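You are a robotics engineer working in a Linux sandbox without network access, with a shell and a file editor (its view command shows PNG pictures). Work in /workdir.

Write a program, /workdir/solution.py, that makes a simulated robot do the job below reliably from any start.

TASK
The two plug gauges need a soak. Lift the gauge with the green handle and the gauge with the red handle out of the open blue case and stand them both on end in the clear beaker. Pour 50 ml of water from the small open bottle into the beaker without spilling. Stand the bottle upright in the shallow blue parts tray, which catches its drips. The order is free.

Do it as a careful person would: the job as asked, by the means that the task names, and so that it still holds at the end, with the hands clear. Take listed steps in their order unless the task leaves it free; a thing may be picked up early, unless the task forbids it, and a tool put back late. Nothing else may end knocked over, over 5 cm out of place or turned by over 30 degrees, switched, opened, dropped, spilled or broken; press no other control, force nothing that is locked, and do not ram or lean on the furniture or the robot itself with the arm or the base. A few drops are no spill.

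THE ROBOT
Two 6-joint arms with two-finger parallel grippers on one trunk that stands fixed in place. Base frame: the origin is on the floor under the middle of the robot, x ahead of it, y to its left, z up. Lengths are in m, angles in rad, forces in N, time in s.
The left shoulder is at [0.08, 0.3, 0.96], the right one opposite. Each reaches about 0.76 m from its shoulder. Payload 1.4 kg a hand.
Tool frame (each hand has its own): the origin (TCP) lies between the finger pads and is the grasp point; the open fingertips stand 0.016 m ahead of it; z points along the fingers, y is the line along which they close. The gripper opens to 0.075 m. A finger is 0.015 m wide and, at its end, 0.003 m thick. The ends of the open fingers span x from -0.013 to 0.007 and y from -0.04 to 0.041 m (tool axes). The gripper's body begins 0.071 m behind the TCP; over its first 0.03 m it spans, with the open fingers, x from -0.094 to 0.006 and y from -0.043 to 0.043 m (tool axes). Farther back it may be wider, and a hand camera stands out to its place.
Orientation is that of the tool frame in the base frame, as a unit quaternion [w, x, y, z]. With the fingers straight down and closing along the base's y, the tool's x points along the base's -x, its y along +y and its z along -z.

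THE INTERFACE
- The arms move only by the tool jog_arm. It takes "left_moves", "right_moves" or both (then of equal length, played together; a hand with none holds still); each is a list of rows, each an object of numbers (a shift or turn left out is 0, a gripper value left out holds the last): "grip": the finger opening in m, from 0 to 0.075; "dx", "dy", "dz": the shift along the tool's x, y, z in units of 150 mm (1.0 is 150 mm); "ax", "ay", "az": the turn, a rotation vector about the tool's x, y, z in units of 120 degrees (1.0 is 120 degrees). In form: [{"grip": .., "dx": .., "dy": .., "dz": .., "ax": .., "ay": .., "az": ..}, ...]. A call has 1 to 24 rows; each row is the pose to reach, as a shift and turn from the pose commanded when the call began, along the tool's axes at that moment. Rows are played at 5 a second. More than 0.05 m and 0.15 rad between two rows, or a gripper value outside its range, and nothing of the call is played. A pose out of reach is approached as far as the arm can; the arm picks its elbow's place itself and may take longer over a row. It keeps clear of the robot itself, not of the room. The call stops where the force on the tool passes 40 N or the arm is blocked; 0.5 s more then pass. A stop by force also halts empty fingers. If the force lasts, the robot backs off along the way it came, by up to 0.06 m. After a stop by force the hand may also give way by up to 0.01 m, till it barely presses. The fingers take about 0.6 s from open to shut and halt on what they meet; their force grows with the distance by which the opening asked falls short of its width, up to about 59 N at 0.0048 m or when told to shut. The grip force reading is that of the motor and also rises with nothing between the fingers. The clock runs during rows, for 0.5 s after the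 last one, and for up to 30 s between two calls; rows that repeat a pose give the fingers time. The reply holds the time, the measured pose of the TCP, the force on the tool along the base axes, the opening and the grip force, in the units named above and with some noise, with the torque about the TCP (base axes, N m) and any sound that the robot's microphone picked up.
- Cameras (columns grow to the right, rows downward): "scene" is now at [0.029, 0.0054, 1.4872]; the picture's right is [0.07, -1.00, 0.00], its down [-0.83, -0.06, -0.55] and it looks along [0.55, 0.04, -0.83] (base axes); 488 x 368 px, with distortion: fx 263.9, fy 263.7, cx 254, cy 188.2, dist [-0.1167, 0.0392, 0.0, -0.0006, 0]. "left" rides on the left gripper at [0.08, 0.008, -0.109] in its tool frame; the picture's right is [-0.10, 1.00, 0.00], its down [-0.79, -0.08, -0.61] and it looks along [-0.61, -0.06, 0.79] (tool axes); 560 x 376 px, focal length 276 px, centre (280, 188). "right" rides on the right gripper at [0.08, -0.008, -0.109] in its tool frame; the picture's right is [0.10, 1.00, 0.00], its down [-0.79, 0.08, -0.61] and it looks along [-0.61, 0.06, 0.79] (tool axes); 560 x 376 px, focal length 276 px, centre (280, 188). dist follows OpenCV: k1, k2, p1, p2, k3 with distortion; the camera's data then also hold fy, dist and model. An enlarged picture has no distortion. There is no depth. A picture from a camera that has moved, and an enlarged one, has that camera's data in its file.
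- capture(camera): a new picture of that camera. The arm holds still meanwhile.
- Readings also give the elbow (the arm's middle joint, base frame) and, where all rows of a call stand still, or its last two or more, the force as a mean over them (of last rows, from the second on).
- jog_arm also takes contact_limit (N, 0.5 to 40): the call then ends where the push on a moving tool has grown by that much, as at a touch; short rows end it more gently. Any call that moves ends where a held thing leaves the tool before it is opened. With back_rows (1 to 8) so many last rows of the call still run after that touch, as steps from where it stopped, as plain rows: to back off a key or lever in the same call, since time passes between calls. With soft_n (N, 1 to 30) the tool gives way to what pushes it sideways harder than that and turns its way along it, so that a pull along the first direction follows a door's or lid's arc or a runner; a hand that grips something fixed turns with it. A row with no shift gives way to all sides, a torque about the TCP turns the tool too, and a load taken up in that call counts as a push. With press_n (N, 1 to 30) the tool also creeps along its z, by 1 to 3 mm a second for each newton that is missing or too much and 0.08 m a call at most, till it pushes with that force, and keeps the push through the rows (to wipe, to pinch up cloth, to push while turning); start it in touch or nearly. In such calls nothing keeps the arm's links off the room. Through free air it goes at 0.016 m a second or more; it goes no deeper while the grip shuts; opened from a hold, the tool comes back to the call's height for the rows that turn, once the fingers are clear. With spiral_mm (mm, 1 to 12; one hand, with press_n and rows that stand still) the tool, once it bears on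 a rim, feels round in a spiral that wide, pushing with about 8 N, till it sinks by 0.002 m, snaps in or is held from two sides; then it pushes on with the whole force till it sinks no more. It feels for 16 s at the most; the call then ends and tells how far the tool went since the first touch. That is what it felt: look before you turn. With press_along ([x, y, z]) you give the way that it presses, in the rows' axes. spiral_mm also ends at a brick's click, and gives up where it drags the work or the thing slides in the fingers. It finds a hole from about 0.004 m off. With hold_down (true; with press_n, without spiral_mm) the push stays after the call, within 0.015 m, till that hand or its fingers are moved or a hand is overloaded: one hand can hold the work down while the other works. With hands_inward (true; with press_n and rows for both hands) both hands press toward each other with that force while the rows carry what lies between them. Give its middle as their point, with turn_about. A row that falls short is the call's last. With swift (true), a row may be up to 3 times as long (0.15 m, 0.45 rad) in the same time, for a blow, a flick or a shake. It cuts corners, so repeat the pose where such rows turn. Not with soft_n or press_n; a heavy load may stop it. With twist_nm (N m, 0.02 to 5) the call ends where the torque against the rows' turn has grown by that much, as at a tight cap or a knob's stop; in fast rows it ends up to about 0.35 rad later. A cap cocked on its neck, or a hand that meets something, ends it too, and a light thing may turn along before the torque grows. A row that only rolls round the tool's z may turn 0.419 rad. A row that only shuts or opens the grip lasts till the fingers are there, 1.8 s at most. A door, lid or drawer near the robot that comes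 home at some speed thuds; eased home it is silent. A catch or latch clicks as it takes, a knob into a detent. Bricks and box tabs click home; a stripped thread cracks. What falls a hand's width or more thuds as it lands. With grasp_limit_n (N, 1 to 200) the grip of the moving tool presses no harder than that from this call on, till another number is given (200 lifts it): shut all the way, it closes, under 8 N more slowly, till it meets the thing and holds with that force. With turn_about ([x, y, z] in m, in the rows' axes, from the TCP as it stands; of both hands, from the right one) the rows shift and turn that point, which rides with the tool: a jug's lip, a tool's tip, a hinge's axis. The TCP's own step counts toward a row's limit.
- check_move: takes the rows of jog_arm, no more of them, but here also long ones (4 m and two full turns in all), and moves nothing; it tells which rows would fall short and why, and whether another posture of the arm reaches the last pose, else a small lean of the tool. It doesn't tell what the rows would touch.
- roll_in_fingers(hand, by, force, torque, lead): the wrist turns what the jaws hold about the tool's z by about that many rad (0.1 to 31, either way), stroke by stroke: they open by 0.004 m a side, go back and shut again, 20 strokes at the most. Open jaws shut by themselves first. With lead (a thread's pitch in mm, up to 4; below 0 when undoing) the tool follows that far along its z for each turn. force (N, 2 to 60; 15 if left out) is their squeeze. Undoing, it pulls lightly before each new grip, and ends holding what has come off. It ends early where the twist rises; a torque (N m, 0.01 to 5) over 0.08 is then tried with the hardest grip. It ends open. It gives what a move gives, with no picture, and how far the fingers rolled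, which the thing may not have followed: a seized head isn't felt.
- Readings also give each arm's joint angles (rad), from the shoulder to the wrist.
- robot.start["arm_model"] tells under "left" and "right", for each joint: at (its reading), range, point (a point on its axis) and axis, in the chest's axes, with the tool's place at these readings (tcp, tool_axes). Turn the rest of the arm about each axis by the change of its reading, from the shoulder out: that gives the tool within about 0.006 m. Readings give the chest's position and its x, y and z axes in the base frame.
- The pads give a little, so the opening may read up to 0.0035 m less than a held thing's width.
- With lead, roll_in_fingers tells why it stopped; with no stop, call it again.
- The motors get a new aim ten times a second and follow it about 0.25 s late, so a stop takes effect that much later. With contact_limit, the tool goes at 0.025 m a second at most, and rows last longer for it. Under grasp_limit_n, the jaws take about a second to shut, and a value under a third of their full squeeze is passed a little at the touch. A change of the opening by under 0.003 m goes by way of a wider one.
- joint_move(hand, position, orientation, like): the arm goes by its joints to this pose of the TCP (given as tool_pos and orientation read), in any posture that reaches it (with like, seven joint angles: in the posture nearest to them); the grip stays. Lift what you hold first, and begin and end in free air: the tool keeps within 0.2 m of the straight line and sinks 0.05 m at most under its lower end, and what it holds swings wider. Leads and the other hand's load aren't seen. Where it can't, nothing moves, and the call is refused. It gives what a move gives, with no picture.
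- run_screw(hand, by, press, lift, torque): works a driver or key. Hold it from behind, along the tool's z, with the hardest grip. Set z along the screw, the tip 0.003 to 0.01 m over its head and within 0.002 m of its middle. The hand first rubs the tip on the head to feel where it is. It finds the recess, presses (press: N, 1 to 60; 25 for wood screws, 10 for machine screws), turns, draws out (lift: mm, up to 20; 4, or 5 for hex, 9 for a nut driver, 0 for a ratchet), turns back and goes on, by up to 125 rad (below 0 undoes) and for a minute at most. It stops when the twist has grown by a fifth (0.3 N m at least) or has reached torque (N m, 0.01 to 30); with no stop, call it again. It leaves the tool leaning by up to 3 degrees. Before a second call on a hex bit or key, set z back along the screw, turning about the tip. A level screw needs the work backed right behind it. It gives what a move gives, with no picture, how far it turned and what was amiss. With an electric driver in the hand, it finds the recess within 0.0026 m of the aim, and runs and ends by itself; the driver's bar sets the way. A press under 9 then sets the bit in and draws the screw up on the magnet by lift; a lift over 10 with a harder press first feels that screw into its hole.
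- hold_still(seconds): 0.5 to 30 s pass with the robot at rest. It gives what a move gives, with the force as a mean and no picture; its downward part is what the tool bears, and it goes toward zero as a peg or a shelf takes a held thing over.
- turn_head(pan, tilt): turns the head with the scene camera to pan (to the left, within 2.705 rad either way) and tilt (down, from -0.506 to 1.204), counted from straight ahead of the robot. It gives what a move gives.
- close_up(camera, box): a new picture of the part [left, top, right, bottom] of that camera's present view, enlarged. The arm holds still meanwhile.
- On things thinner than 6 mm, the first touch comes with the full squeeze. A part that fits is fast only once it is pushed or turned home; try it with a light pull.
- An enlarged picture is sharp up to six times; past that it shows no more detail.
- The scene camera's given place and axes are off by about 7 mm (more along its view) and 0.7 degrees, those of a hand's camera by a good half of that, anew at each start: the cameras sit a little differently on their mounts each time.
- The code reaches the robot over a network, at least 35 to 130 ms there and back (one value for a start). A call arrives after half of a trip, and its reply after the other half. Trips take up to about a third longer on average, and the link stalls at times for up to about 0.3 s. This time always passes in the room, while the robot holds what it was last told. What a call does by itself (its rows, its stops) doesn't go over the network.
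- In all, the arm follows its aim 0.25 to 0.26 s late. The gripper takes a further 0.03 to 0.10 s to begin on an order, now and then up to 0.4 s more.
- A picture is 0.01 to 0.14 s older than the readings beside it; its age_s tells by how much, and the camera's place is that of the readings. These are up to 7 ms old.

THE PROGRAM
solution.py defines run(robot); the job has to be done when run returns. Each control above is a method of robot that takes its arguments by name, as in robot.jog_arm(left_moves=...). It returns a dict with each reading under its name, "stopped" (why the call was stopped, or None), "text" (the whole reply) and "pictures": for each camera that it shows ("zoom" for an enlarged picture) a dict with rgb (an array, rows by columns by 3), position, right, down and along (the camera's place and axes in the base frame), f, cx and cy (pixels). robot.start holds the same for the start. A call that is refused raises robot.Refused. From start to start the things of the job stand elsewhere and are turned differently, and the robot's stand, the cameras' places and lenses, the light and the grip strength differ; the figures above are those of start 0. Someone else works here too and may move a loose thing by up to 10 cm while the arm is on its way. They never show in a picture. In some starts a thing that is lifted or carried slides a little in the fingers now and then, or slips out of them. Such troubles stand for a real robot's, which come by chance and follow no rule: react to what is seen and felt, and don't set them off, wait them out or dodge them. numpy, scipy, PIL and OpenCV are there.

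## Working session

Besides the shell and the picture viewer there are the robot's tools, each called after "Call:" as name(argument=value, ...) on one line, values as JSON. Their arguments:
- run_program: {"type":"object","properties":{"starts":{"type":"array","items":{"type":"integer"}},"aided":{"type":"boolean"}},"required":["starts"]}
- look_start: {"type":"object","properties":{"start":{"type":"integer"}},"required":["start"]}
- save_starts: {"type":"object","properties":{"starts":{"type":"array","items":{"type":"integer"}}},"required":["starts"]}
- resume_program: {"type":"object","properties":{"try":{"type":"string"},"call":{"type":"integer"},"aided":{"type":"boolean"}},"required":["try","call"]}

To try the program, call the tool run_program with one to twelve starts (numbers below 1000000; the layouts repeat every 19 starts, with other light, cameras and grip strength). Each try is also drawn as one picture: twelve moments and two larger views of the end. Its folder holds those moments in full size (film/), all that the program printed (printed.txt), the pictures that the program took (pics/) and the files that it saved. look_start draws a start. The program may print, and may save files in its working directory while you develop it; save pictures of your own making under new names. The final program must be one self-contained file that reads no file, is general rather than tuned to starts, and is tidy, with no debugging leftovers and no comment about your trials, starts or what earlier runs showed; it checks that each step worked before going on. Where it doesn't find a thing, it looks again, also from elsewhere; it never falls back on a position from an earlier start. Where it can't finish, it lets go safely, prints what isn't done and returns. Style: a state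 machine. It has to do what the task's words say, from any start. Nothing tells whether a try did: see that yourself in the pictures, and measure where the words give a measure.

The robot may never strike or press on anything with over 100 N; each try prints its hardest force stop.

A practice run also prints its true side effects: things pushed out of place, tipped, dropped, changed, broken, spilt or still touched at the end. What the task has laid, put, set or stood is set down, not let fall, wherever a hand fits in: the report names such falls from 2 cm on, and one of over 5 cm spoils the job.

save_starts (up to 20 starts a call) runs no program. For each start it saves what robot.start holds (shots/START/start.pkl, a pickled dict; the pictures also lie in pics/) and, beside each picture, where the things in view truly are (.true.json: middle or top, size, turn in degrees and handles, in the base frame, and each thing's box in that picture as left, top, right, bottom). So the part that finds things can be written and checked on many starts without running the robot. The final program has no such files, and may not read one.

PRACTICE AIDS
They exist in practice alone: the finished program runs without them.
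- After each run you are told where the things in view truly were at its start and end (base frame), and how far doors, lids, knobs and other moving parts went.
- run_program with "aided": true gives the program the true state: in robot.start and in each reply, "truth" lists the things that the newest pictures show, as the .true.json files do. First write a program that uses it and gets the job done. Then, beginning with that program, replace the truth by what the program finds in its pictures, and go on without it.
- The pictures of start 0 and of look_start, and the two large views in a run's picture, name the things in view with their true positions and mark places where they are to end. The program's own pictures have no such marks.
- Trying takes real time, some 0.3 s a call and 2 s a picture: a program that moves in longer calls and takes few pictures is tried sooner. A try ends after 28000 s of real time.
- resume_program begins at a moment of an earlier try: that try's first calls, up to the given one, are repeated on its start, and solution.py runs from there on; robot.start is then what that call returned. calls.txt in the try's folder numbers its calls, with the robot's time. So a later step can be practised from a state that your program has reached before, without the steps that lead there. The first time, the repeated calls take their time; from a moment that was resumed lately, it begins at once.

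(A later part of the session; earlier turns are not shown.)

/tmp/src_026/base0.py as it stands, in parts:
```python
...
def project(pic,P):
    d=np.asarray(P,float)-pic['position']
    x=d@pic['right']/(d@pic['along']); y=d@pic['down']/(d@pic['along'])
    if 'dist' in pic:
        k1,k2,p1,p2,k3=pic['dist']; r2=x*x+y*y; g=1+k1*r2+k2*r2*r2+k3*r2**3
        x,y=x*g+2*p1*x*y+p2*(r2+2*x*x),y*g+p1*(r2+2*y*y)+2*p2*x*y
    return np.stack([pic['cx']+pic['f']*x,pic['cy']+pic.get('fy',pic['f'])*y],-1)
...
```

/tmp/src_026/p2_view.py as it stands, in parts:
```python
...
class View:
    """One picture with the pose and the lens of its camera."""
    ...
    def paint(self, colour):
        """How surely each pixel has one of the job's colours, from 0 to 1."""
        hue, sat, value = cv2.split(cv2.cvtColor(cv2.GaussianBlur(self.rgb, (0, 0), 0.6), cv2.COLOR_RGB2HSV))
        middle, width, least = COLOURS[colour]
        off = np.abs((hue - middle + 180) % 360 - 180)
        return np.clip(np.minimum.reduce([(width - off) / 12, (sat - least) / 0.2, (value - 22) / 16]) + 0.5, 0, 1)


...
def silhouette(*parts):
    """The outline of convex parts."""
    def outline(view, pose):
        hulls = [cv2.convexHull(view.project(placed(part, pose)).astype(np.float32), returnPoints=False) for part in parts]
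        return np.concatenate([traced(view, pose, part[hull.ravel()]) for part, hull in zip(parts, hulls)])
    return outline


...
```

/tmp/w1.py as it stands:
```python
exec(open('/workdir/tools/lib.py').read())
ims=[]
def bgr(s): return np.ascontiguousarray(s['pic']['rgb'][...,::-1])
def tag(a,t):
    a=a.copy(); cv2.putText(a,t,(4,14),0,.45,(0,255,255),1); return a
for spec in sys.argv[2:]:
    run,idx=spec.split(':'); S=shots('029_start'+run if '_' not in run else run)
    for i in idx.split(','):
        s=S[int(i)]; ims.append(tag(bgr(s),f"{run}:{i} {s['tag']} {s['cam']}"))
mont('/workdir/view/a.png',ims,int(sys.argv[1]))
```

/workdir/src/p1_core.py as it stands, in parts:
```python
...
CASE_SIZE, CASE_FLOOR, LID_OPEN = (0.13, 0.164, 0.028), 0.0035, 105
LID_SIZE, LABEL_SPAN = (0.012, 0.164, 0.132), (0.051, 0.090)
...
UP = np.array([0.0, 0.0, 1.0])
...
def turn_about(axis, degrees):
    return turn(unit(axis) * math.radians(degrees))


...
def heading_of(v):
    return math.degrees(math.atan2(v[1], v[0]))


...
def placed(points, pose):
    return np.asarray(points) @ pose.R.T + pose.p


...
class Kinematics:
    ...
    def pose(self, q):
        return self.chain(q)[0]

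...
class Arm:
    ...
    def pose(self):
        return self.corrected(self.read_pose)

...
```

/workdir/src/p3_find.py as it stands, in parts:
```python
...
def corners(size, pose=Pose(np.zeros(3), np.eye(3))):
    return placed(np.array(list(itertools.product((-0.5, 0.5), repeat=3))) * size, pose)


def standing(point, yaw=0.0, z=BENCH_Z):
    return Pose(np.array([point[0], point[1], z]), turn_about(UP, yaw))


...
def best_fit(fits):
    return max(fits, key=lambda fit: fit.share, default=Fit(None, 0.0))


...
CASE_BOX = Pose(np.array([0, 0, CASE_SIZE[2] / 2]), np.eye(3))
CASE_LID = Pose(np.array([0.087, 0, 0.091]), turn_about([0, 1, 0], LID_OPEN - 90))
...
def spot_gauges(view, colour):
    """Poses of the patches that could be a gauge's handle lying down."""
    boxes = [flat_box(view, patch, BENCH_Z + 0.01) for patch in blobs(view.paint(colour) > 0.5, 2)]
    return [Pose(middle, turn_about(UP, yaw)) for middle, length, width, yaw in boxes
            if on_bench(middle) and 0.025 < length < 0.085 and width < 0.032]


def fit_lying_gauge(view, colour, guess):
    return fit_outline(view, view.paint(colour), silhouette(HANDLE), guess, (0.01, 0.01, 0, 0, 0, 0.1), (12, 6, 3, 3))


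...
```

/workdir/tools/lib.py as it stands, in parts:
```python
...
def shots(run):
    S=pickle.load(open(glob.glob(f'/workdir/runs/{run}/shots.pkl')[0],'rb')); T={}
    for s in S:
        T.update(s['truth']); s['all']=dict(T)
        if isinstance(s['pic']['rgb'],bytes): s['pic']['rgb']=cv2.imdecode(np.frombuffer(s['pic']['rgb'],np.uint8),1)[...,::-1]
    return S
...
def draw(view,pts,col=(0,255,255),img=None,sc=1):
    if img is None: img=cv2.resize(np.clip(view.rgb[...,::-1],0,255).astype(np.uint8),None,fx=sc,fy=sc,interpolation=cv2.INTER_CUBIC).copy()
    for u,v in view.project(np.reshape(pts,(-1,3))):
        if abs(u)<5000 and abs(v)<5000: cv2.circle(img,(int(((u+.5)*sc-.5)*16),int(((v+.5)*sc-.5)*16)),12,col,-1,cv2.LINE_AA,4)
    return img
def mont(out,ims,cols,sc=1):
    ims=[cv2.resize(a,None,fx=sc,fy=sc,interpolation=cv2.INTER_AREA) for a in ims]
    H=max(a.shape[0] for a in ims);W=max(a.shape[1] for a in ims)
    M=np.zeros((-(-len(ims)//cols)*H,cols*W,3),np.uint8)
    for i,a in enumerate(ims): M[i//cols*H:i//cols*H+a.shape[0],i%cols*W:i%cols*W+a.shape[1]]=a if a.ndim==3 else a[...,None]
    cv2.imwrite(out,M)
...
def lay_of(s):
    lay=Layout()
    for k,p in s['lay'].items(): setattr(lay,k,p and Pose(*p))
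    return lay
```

View /workdir/view/a.png

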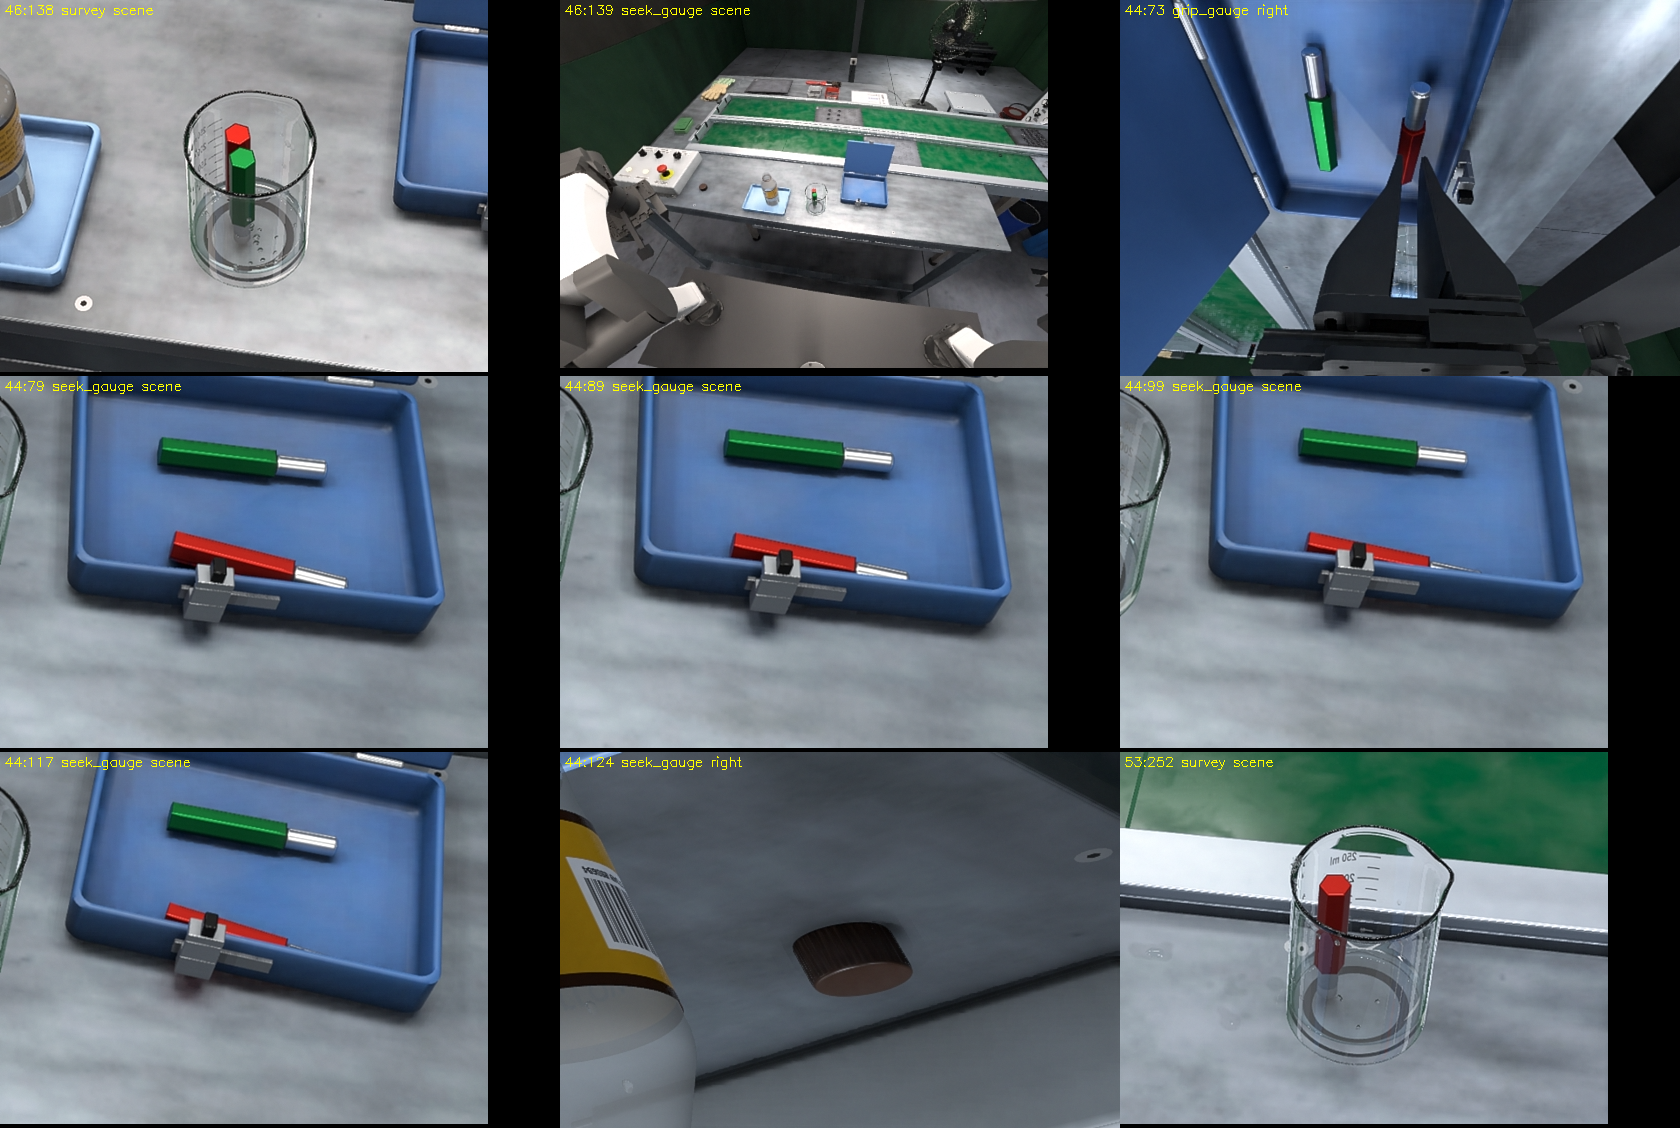

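```bash
cd /workdir && cat > /tmp/w2.py <<'E'
exec(open('/workdir/tools/lib.py').read())
for run,idx in (('029_start53',(248,249,250,253)),('029_start54',(95,96,97,111,112,113))):
    S=shots(run)
    for i in idx:
        s=S[i]; r=s['read']; print(run,i,s['tag'],s['cam'],r['t'],r['right_tool_pos'],{k[:5]:(v['centre']) for k,v in s['truth'].items() if 'plug' in k})
E
python /tmp/w2.py; grep -n "left the tool" -B2 -A2 runs/029_start53/calls.txt | cut -c1-260; head -c 600 runs/029_start53/calls.txt; python /tmp/w1.py 3 53:253,256,259,262,263,265 54:117,121,125
```

```text
029_start53 248 grip_gauge right 573.7 [0.4932, -0.1899, 0.9335] {'green': [0.494, -0.199, 0.923], 'red p': [0.537, 0.03, 0.924]}
029_start53 249 survey scene 594.0 [0.1999, -0.4796, 1.0308] {'green': [0.494, -0.478, 0.886], 'red p': [0.537, 0.03, 0.924]}
029_start53 250 survey scene 594.0 [0.1999, -0.4796, 1.0308] {'green': [0.494, -0.478, 0.886], 'red p': [0.537, 0.03, 0.924]}
029_start53 253 seek_gauge scene 594.0 [0.1999, -0.4796, 1.0308] {'green': [0.494, -0.478, 0.886], 'red p': [0.537, 0.03, 0.924]}
029_start54 95 post_watch left 279.5 [0.4525, -0.4579, 0.9326] {'green': [0.545, -0.199, 0.89], 'red p': [0.465, -0.429, 0.919]}
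029_start54 96 survey scene 296.6 [0.2007, -0.4779, 1.0287] {'green': [0.545, -0.199, 0.89], 'red p': [0.423, -0.494, 0.886]}
029_start54 97 survey scene 296.6 [0.2007, -0.4779, 1.0287] {'green': [0.545, -0.199, 0.89], 'red p': [0.423, -0.494, 0.886]}
029_start54 111 grip_gauge right 333.6 [0.4192, -0.4961, 0.9305] {'green': [0.545, -0.199, 0.89], 'red p': [0.438, -0.505, 0.895]}
029_start54 112 survey scene 345.8 [0.1984, -0.4799, 1.0279] {'green': [0.545, -0.199, 0.89], 'red p': [0.47, -0.504, 0.886]}
029_start54 113 survey scene 345.8 [0.1984, -0.4799, 1.0279] {'green': [0.545, -0.199, 0.89], 'red p': [0.47, -0.504, 0.886]}
1 1.4 s jog_arm
2 2.1 s jog_arm
3 2.2 s capture
4 3.2 s jog_arm
5 3.2 s capture
6 6.8 s jog_arm
7 7.5 s jog_arm
8 7.6 s capture
9 8.6 s jog_arm
10 8.6 s capture
11 12.6 s jog_arm
12 15.6 s jog_arm
13 16.7 s turn_head
14 16.8 s capture
15 20.2 s close_up
16 21.8 s close_up
17 21.9 s close_up
18 26.5 s jog_arm
19 26.5 s capture
20 26.7 s capture
21 28.4 s jog_arm
22 29.2 s jog_arm
23 29.2 s capture
24 30.3 s jog_arm
25 31.0 s jog_arm
26 32.0 s jog_arm
27 32.8 s jog_arm
28 32.8 s capture
29 34.7 s jog_arm
30 36.9 s jog_arm
31 38.2 s jog_arm
32 38.3 s capture
33 40.1 s jog_arm
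34 40.8 s jog_arm
35
```

View /workdir/view/a.png

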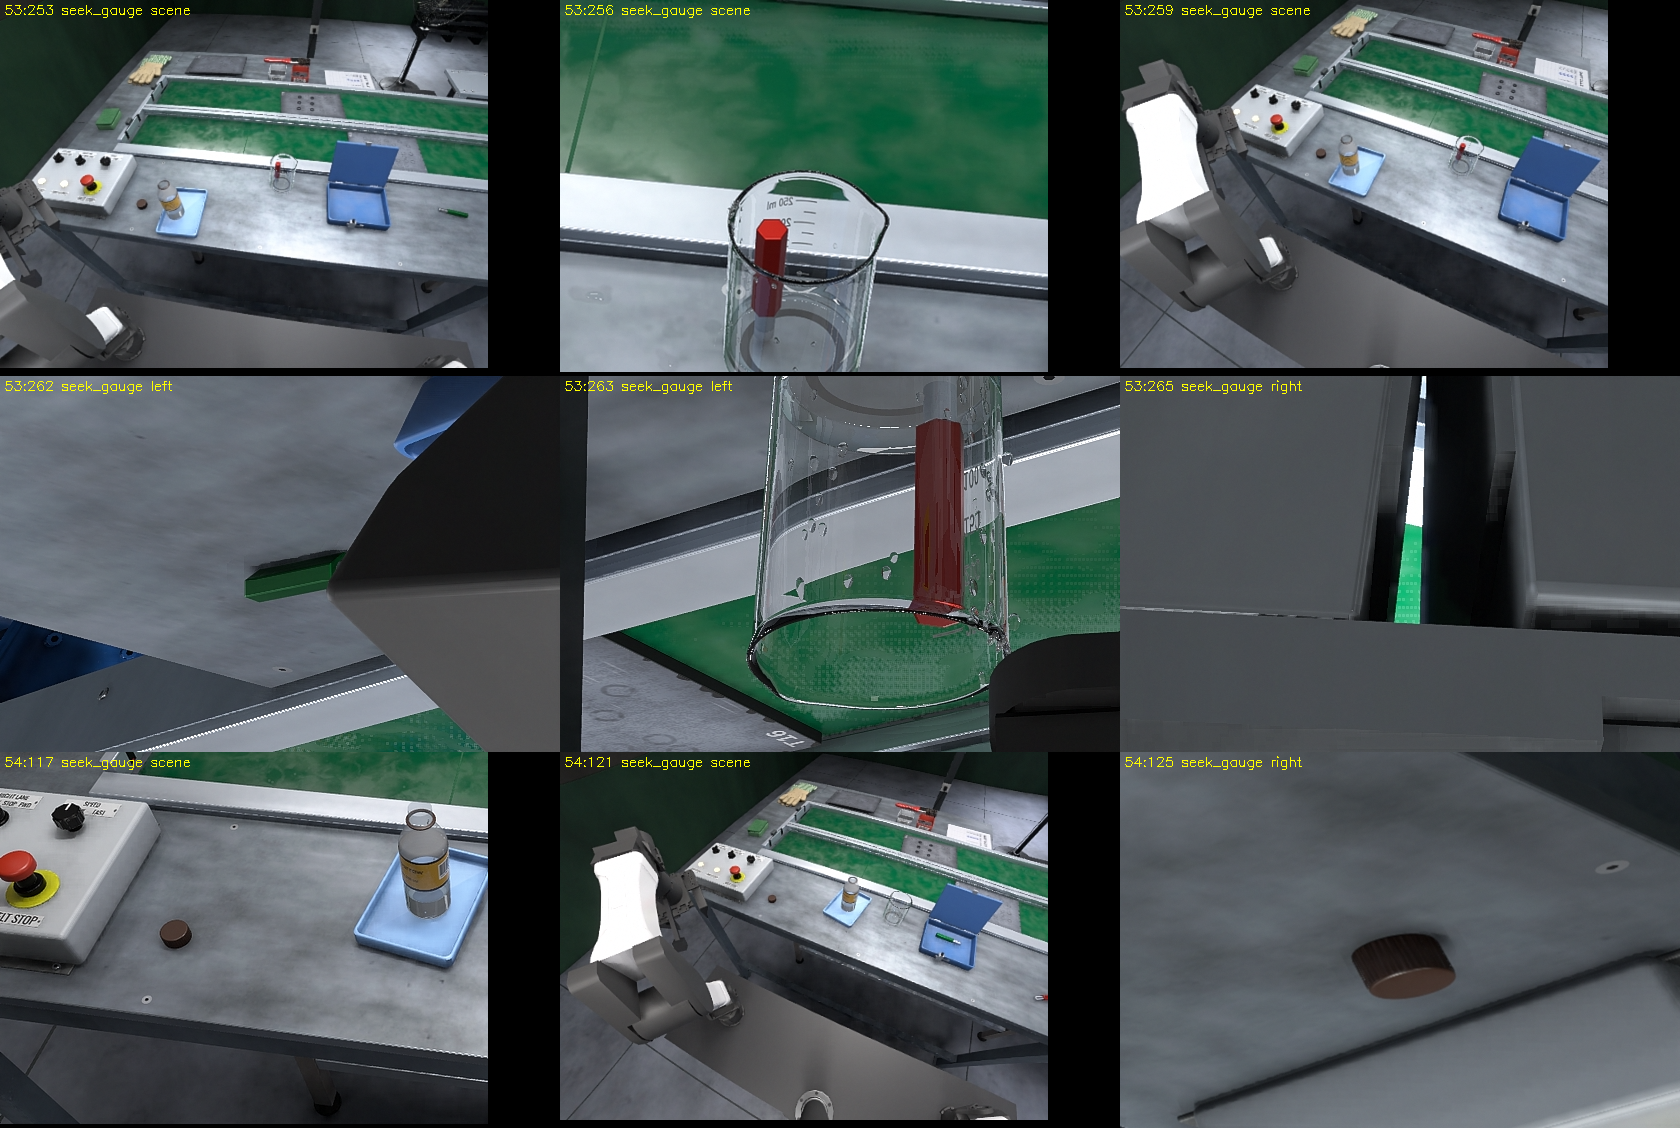

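```bash
cd /workdir && sed -n '11,135p' runs/029_start53/log.txt | grep -v fit_held_bottle | cut -c1-170 | awk 'NR<62 || NR%3==0'; sed -n '190,203p' runs/029_start53/log.txt | cut -c1-170
```

```text
[8 17s] == grip_bottle pour
[8 17s] plan_bottle_grip 9/24
[10 26s] fit_near_bottle [ -4.8  22.4 -23. ] [ 0.1061 -0.0091  0.9943]
[11 29s] fit_near_bottle [  0.5  18.  -18.9] [ 0.0941 -0.0078  0.9955]
[12 33s] fit_near_bottle [ 0.4 -3.5 -0.9] [ 0.0851 -0.0214  0.9961]
[12 37s] squeeze left 0.0486 short [ 1.8 -3.   1.9]
[13 41s] == tip_bottle pour
[13 41s] plan_pour -110 38 [170.  132.2  94.4  68.5  38.4  32.2  25.5  20.9] stream 32.0
[17 52s] fit_near_foot 0.86 el 50
[17 52s] learn_error [  3.3 -17.   10.3] [-0.7 -3.8  0. ] scene off [ 7.7 -7.   0. ]
[19 58s] == pour pour
[20 58s] fit_foot_ring [ 0.  -1.6] 1.00 ml before 0.0 tilt 73.0
[22 62s] fit_foot_ring [ 0.  -1.6] 1.00 ml before 0.0 tilt 75.2
[24 67s] fit_foot_ring [ 0.  -1.6] 1.00 ml before 0.0 tilt 77.2
[26 71s] fit_foot_ring [ 0.  -1.6] 1.00 ml before 0.0 tilt 79.0
[28 75s] fit_foot_ring [ 0.  -1.6] 1.00 ml before -0.0 tilt 80.6
[30 79s] fit_foot_ring [ 0.5 -1.4] 0.91 ml before 0.0 tilt 82.8
[31 82s] fit_foot_ring [ 0.7 -1.7] 0.97 ml before 5.8 tilt 82.8
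[32 83s] fit_foot_ring [ 1.  -1.5] 0.93 ml before 7.0 tilt 82.8
[34 87s] fit_foot_ring [ 1.9 -1.6] 0.99 ml before 8.1 tilt 84.8
[35 89s] fit_foot_ring [ 1.8 -1.6] 1.00 ml before 22.5 tilt 84.8
[36 90s] fit_foot_ring [ 1.9 -1.6] 0.99 ml before 21.8 tilt 84.8
[38 95s] fit_foot_ring [ 3.8 -1.8] 0.72 ml before 22.5 tilt 87.1
[39 97s] fit_foot_ring [ 3.4 -1.7] 0.97 ml before 46.1 tilt 87.1
[40 98s] fit_foot_ring [ 3.4 -1.6] 0.97 ml before 43.6 tilt 87.1
[41 99s] fit_foot_ring [ 3.4 -1.6] 0.97 ml before 41.6 tilt 87.1
[42 100s] fit_foot_ring [ 3.5 -1.6] 0.97 ml before 41.6 tilt 87.1
[43 102s] fit_foot_ring [ 3.5 -1.6] 0.97 ml before 41.6 tilt 87.1
[45 106s] fit_foot_ring [ 3.6 -1.6] 0.95 ml before 41.7 tilt 87.5
[46 108s] fit_foot_ring [ 3.7 -1.6] 0.97 ml before 43.5 tilt 87.6
[47 109s] fit_foot_ring [ 3.7 -1.6] 0.97 ml before 44.0 tilt 87.6
[48 110s] fit_foot_ring [ 3.7 -1.6] 0.97 ml before 44.4 tilt 87.6
[49 112s] fit_foot_ring [ 3.7 -1.6] 0.97 ml before 44.4 tilt 87.6
[50 113s] fit_foot_ring [ 3.7 -1.6] 0.97 ml before 44.4 tilt 87.6
[52 117s] fit_foot_ring [ 3.9 -1.7] 0.96 ml before 44.4 tilt 88.1
[53 119s] fit_foot_ring [ 3.9 -1.6] 0.96 ml before 46.6 tilt 88.1
[54 121s] fit_foot_ring [ 4.  -1.6] 0.99 ml before 47.0 tilt 88.1
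[55 122s] fit_foot_ring [ 4.  -1.6] 0.99 ml before 47.5 tilt 88.1
[56 123s] fit_foot_ring [ 4.  -1.6] 0.99 ml before 47.7 tilt 88.1
[57 124s] fit_foot_ring [ 4.  -1.6] 0.99 ml before 47.9 tilt 88.1
[57 124s] == right_bottle pour
[57 130s] == survey pour
[60 138s] fit_foot_ring [ 4.  -1.3] 1.00 ml before 47.9 tilt 1.2
[60 138s] inspect_beaker ml 45.6 case [ 0.482 -0.21 ] tray [0.397 0.264] bottle None beaker [0.538 0.008]
[60 138s] == tip_bottle pour
[60 138s] plan_pour -105 38 [170.  132.2  94.4  68.5  38.4  32.2  25.5  20.9] stream 32.0
[64 153s] == pour pour
[65 153s] fit_foot_ring [ 4.  -1.3] 0.97 ml before 45.6 tilt 82.0
[67 157s] fit_foot_ring [ 4.  -1.3] 0.97 ml before 45.6 tilt 82.5
[68 159s] fit_foot_ring [ 4.  -1.3] 0.97 ml before 45.6 tilt 82.5
[69 161s] fit_foot_ring [ 4.  -1.3] 0.97 ml before 45.6 tilt 82.5
[70 162s] fit_foot_ring [ 4.  -1.3] 0.97 ml before 45.6 tilt 82.5
[71 163s] fit_foot_ring [ 4.  -1.3] 0.97 ml before 45.6 tilt 82.5
[72 164s] fit_foot_ring [ 4.  -1.3] 0.97 ml before 45.6 tilt 82.5
[74 168s] fit_foot_ring [ 4.  -1.3] 0.97 ml before 45.7 tilt 82.5
[75 170s] fit_foot_ring [ 4.  -1.3] 0.97 ml before 45.6 tilt 82.7
[76 172s] fit_foot_ring [ 4.  -1.3] 0.97 ml before 45.6 tilt 82.7
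[77 173s] fit_foot_ring [ 4.  -1.3] 0.97 ml before 45.6 tilt 82.7
[78 174s] fit_foot_ring [ 4.  -1.3] 0.97 ml before 45.6 tilt 82.7
[79 175s] fit_foot_ring [ 4.  -1.3] 0.97 ml before 45.7 tilt 82.7
[81 179s] fit_foot_ring [ 4.  -1.3] 0.97 ml before 45.7 tilt 83.0
[83 183s] fit_foot_ring [ 4.  -1.3] 0.97 ml before 45.7 tilt 83.0
[86 186s] fit_foot_ring [ 4.  -1.3] 0.97 ml before 45.7 tilt 83.0
[90 194s] fit_foot_ring [ 4.  -1.3] 0.97 ml before 45.6 tilt 83.9
[93 198s] fit_foot_ring [ 4.  -1.3] 0.97 ml before 45.6 tilt 83.9
[97 207s] fit_foot_ring [ 4.  -1.3] 0.97 ml before 45.6 tilt 83.9
[100 210s] fit_foot_ring [ 4.  -1.3] 0.97 ml before 45.6 tilt 83.9
[104 218s] fit_foot_ring [ 4.  -1.3] 0.97 ml before 45.6 tilt 84.4
[107 223s] fit_foot_ring [ 4.  -1.3] 0.97 ml before 45.7 tilt 84.4
[111 231s] fit_foot_ring [ 4.  -1.3] 0.97 ml before 45.6 tilt 84.5
[114 234s] fit_foot_ring [ 4.  -1.3] 0.97 ml before 45.6 tilt 84.5
[118 242s] fit_foot_ring [ 4.  -1.3] 0.97 ml before 45.6 tilt 85.0
[121 246s] fit_foot_ring [ 4.  -1.3] 0.97 ml before 45.6 tilt 85.0
[125 254s] fit_foot_ring [ 4.  -1.3] 0.97 ml before 45.6 tilt 85.3
[128 257s] fit_foot_ring [ 4.  -1.3] 0.97 ml before 45.6 tilt 85.3
[183 345s] fit_foot_ring [ 4.1 -1.3] 0.99 ml before 45.9 tilt 88.2
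[184 346s] fit_foot_ring [ 4.1 -1.3] 0.99 ml before 45.9 tilt 88.2
[185 346s] fit_held_bottle [ 2.6 -0.5 -1. ] 0.0deg 0.64 est-true [ 4.3 -3.5  3.2] tilt 88.2 true tilt 91 z [0.97, 1.04] at [14.5 80.1]
[186 351s] fit_foot_ring [ 4.1 -1.3] 0.96 ml before 45.9 tilt 88.5
[187 353s] fit_foot_ring [ 4.2 -1.3] 0.94 ml before 46.6 tilt 88.5
[188 354s] fit_foot_ring [ 4.2 -1.3] 0.96 ml before 46.9 tilt 88.5
[189 355s] fit_foot_ring [ 4.2 -1.3] 0.96 ml before 47.2 tilt 88.5
[190 356s] fit_foot_ring [ 4.2 -1.3] 0.96 ml before 47.6 tilt 88.5
[191 358s] fit_foot_ring [ 4.2 -1.3] 0.97 ml before 47.9 tilt 88.5
[191 358s] == right_bottle pour
[191 363s] == survey pour
[194 371s] fit_foot_ring [ 4.2 -1.4] 1.00 ml before 47.9 tilt 0.7
[194 371s] inspect_beaker ml 50.6 case [ 0.484 -0.209] tray [0.397 0.264] bottle None beaker [0.538 0.008]
[194 371s] == stand_bottle stand the bottle
```

```bash
cd /workdir && cat > /tmp/w3.py <<'E'
exec(open('/workdir/tools/lib.py').read())
for r in sorted(glob.glob('/workdir/runs/02[89]_*')):
    run=os.path.basename(r); S=shots(run)
    i=next(i for i,s in enumerate(S) if s['tag']=='seek_gauge' and s['zoom']); s=S[i]; T=s['all']; v=View(s['pic']); lay=lay_of(s)
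    g=T['red plug gauge']; c=np.array(g['centre'])
    f=best_fit(fit_lying_gauge(v,'red',standing(p.p,heading_of(p.R[:,0]),.89)) for p in spot_gauges(v,'red'))
    off=f.pose.p-(c+[0,.013,0])
    case=c+[.028,0,0]
    print(run,'gauge off',(off*1e3).round(1)[:2],'case rel',((lay.case.p-case-off)*1e3).round(1)[:2],'yaw',round(heading_of(lay.case.R[:,0]),1),'gauge yaw',round(heading_of(f.pose.R[:,0])%180-90,1), s['read']['t'])
E
python /tmp/w3.py
```

```text
028_start33 gauge off [12.4 -0.4] case rel [-4.5  0.5] yaw 2.9 gauge yaw 1.1 159.7
028_start34 gauge off [-5.2 -5.3] case rel [1.8 1.1] yaw -0.1 gauge yaw -0.1 141.3
028_start35 gauge off [  3.  -14.6] case rel [1.9 1.2] yaw 0.3 gauge yaw 0.1 166.0
028_start36 gauge off [-8.4 -1.5] case rel [4.2 2.4] yaw -2.2 gauge yaw -1.1 170.6
028_start37 gauge off [-7.3  4.1] case rel [ 3.8 -0.3] yaw 0.7 gauge yaw -0.1 177.6
028_start38 gauge off [-3.7  8.3] case rel [4.3 1.4] yaw 0.1 gauge yaw -0.1 181.6
028_start39 gauge off [  5.7 -18.8] case rel [-6.8  0.1] yaw 1.3 gauge yaw -0.2 154.4
028_start40 gauge off [ 3.6 -2.5] case rel [3.1 1.2] yaw -0.8 gauge yaw -0.9 165.3
028_start41 gauge off [4.7 7.4] case rel [4.2 1.5] yaw 0.3 gauge yaw 0.5 153.6
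028_start42 gauge off [-8.1 -4.3] case rel [ 1.8 -0.6] yaw 1.4 gauge yaw 0.1 161.8
028_start43 gauge off [ -8.6 -14.1] case rel [3.6 1.2] yaw -0.2 gauge yaw 0.1 192.6
028_start47 gauge off [ 3.  -1.4] case rel [4.5 0.5] yaw -0.1 gauge yaw 0.1 270.6
029_start33 gauge off [12.6 -0.6] case rel [-6.   0.7] yaw 3.0 gauge yaw 1.1 159.8
029_start44 gauge off [6.3 2.2] case rel [4. 1.] yaw -0.5 gauge yaw -0.4 162.1
029_start45 gauge off [-10.6  10.7] case rel [3.9 1.6] yaw -1.4 gauge yaw -0.5 172.4
029_start46 gauge off [-1.   2.7] case rel [177.7  -8.2] yaw 177.1 gauge yaw -0.0 161.3
029_start48 gauge off [-11.4  11.1] case rel [-24.6   3.2] yaw -2.6 gauge yaw 0.5 165.0
029_start49 gauge off [12.5 -2. ] case rel [-5.1  1. ] yaw 1.0 gauge yaw -0.3 166.7
029_start50 gauge off [-3.1 -5.7] case rel [4.6 1. ] yaw -0.2 gauge yaw -0.3 162.1
029_start51 gauge off [-3.3 -0.7] case rel [4.8 2.5] yaw -0.1 gauge yaw 0.7 182.3
029_start52 gauge off [-17.2   6.3] case rel [-14.3   0.8] yaw 5.4 gauge yaw -0.2 177.1
029_start53 gauge off [10.7 -9.5] case rel [4.2 0.1] yaw 0.4 gauge yaw 0.4 390.5
029_start54 gauge off [14.5 -1.8] case rel [-3.7  1.2] yaw 1.2 gauge yaw 0.2 183.7
029_start55 gauge off [9.9 1.3] case rel [-3.5  1.1] yaw 1.3 gauge yaw 0.4 177.4
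```

```bash
cd /workdir && cat > /tmp/w4.py <<'E'
exec(open('/workdir/tools/lib.py').read())
ims=[]
for run in ('029_start46','029_start48','029_start52','029_start33','029_start44','028_start39'):
    S=shots(run)
    i=next(i for i,s in enumerate(S) if s['tag']=='seek_gauge' and s['zoom']); s=S[i-1]; v=View(s['pic']); lay=lay_of(s)
    o=silhouette(corners(CASE_SIZE, CASE_BOX), corners(LID_SIZE, CASE_LID))
    c=np.array(s['all']['red plug gauge']['centre'])+[.028,0,0]
    u,w=v.project(c+[0.03,0,0.04]).astype(int); sc=4
    im=draw(v,placed(o(v,lay.case)[:,:3],lay.case),sc=sc)
    pt=cv2.resize((v.paint('case')*255).astype(np.uint8),None,fx=sc,fy=sc)
    sl=np.s_[(w-60)*sc:(w+60)*sc,(u-55)*sc:(u+55)*sc]
    ims+=[im[sl],pt[sl]]
mont('/workdir/view/a.png',ims,4,0.9)
E
python /tmp/w4.py
```

```text
(no output)
```

View /workdir/view/a.png

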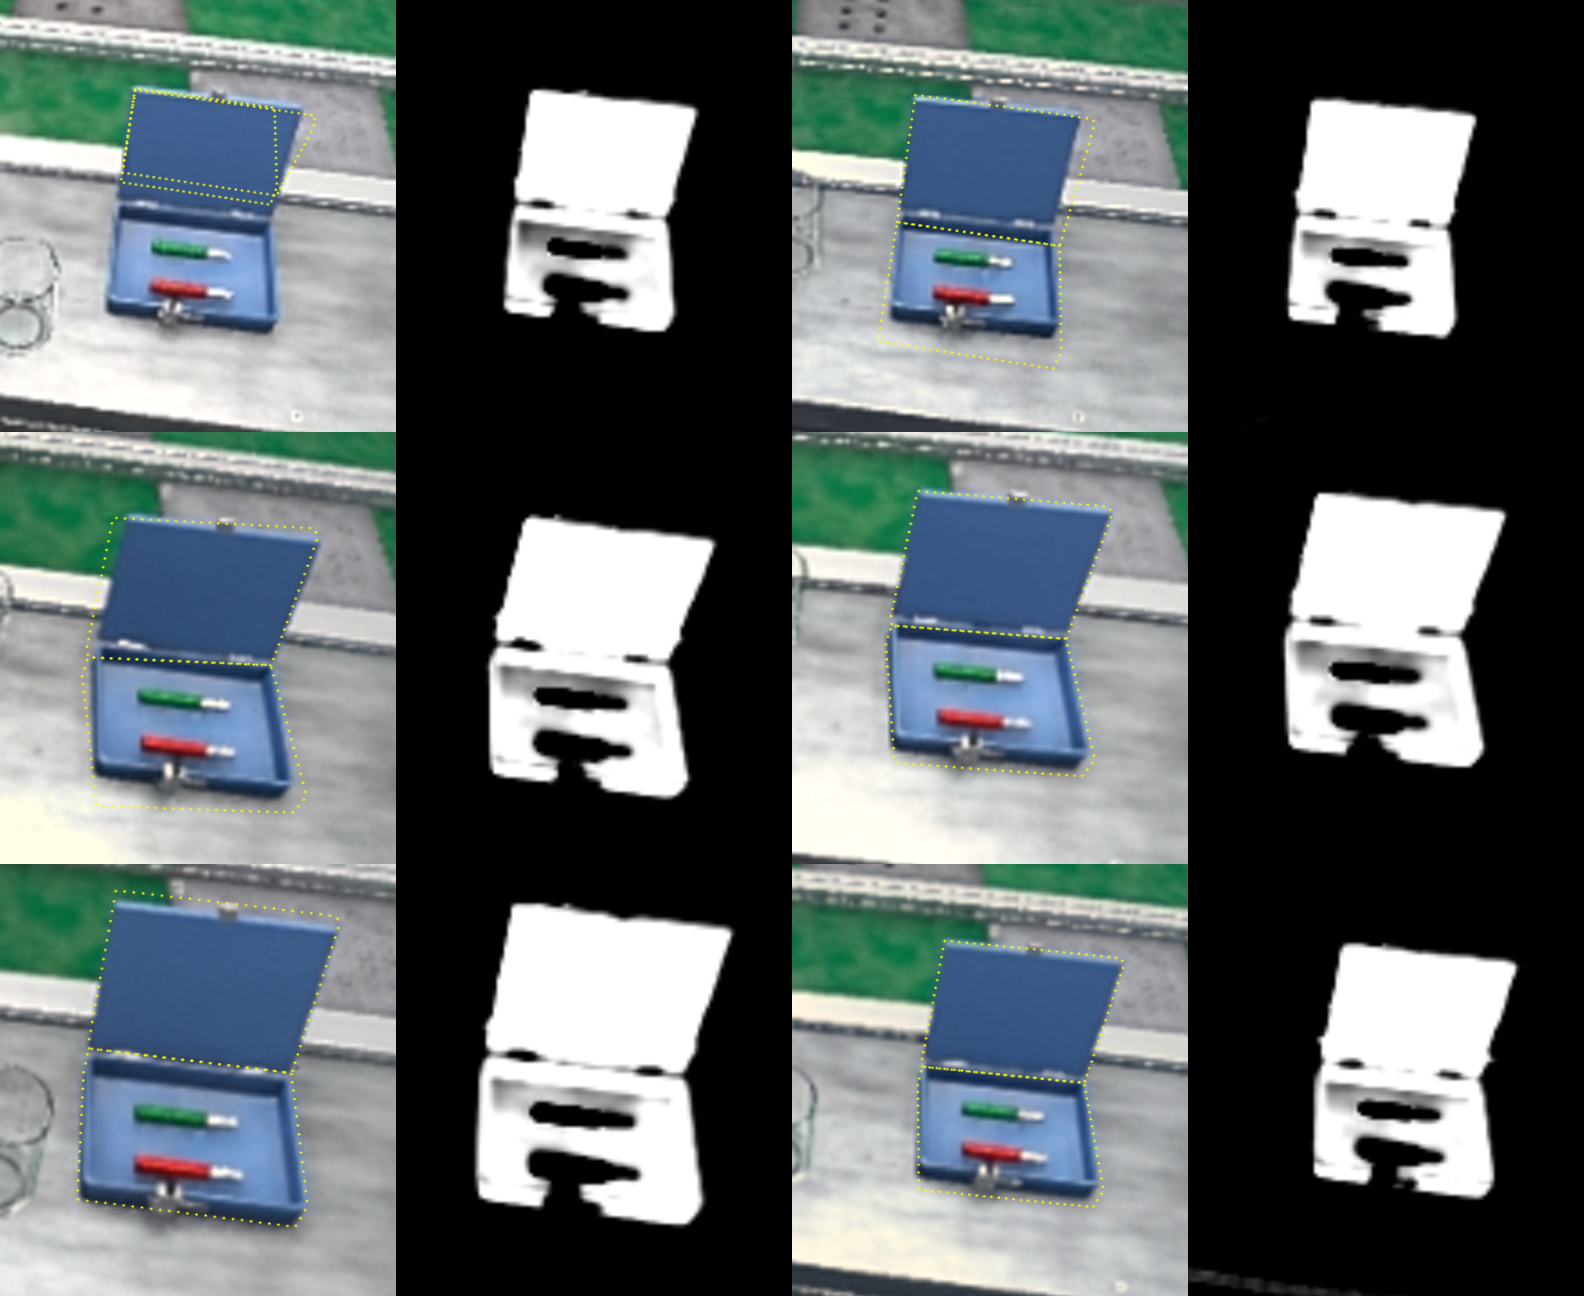

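```bash
cd /workdir && python - <<'E'
import json,glob
t=json.load(open(glob.glob('shots/0/pics/*scene*.true.json')[0]))
for x in t['things']:
    if 'case' in x['name'] or 'plug' in x['name']: print(x)
E
cat > /tmp/w5.py <<'E'
exec(open('/workdir/tools/lib.py').read())
D=[]
for r in sorted(glob.glob('/workdir/runs/02[89]_*')):
    run=os.path.basename(r); S=shots(run)
    i=next(i for i,s in enumerate(S) if s['tag']=='seek_gauge' and s['zoom'])
    D.append((run,S[i-1],S[i],S[i+1]))
pickle.dump(D,open('/tmp/caseviews.pkl','wb'))
ims=[]
for run,w,z1,z2 in D[:4]:
    v=View(z2['pic']); T=z2['all']
    c=np.array(T['red plug gauge']['centre']); f=best_fit(fit_lying_gauge(v,'red',standing(p.p,heading_of(p.R[:,0]),.89)) for p in spot_gauges(v,'red'))
    case=standing(f.pose.p+turn_about(UP,heading_of(f.pose.R[:,0])%180-90)@[.028,-.013,0],heading_of(f.pose.R[:,0])%180-90)
    P=corners(CASE_SIZE,CASE_BOX); L=[a+(b-a)*t for a in P for b in P if (a!=b).sum()==1 for t in np.linspace(0,.5,12)]
    ims.append(draw(v,placed(L,case),sc=2))
mont('/workdir/view/a.png',ims,2,0.85)
E
python /tmp/w5.py
```

```text
{'name': 'green plug gauge', 'centre': [0.541, -0.15, 0.89], 'size': [0.013, 0.08, 0.015], 'yaw': 180.0, 'tilt': 30, 'foot_top_z': [0.881, 0.9], 'box': [306, 155, 334, 161]}
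{'name': 'red plug gauge', 'centre': [0.491, -0.15, 0.89], 'size': [0.013, 0.08, 0.015], 'yaw': 180.0, 'tilt': 30, 'foot_top_z': [0.881, 0.9], 'box': [307, 169, 336, 175]}
{'name': 'gauge case catch', 'centre': [0.449, -0.128, 0.905], 'handles': [[0.45, -0.128, 0.923]], 'moves': 'slides', 'axis': [0.0, 1.0, 0.0], 'now': 0.022, 'shut_open': [0.0, 0.022], 'box': [311, 175, 319, 185]}
{'name': 'blue gauge case', 'centre': [0.519, -0.15, 0.894], 'size': [0.13, 0.164, 0.028], 'yaw': -180.0, 'tilt': 0, 'foot_top_z': [0.88, 0.908], 'box': [291, 142, 353, 186]}
{'name': 'gauge case lid', 'centre': [0.606, -0.151, 0.971], 'handles': [[0.627, -0.162, 0.994]], 'moves': 'turns', 'axis': [0.0, 1.0, 0.0], 'pivot': [0.584, -0.15, 0.908], 'now': 105.0, 'shut_open': [0.0, 105.0], 'box': [292, 98, 359, 145]}
```

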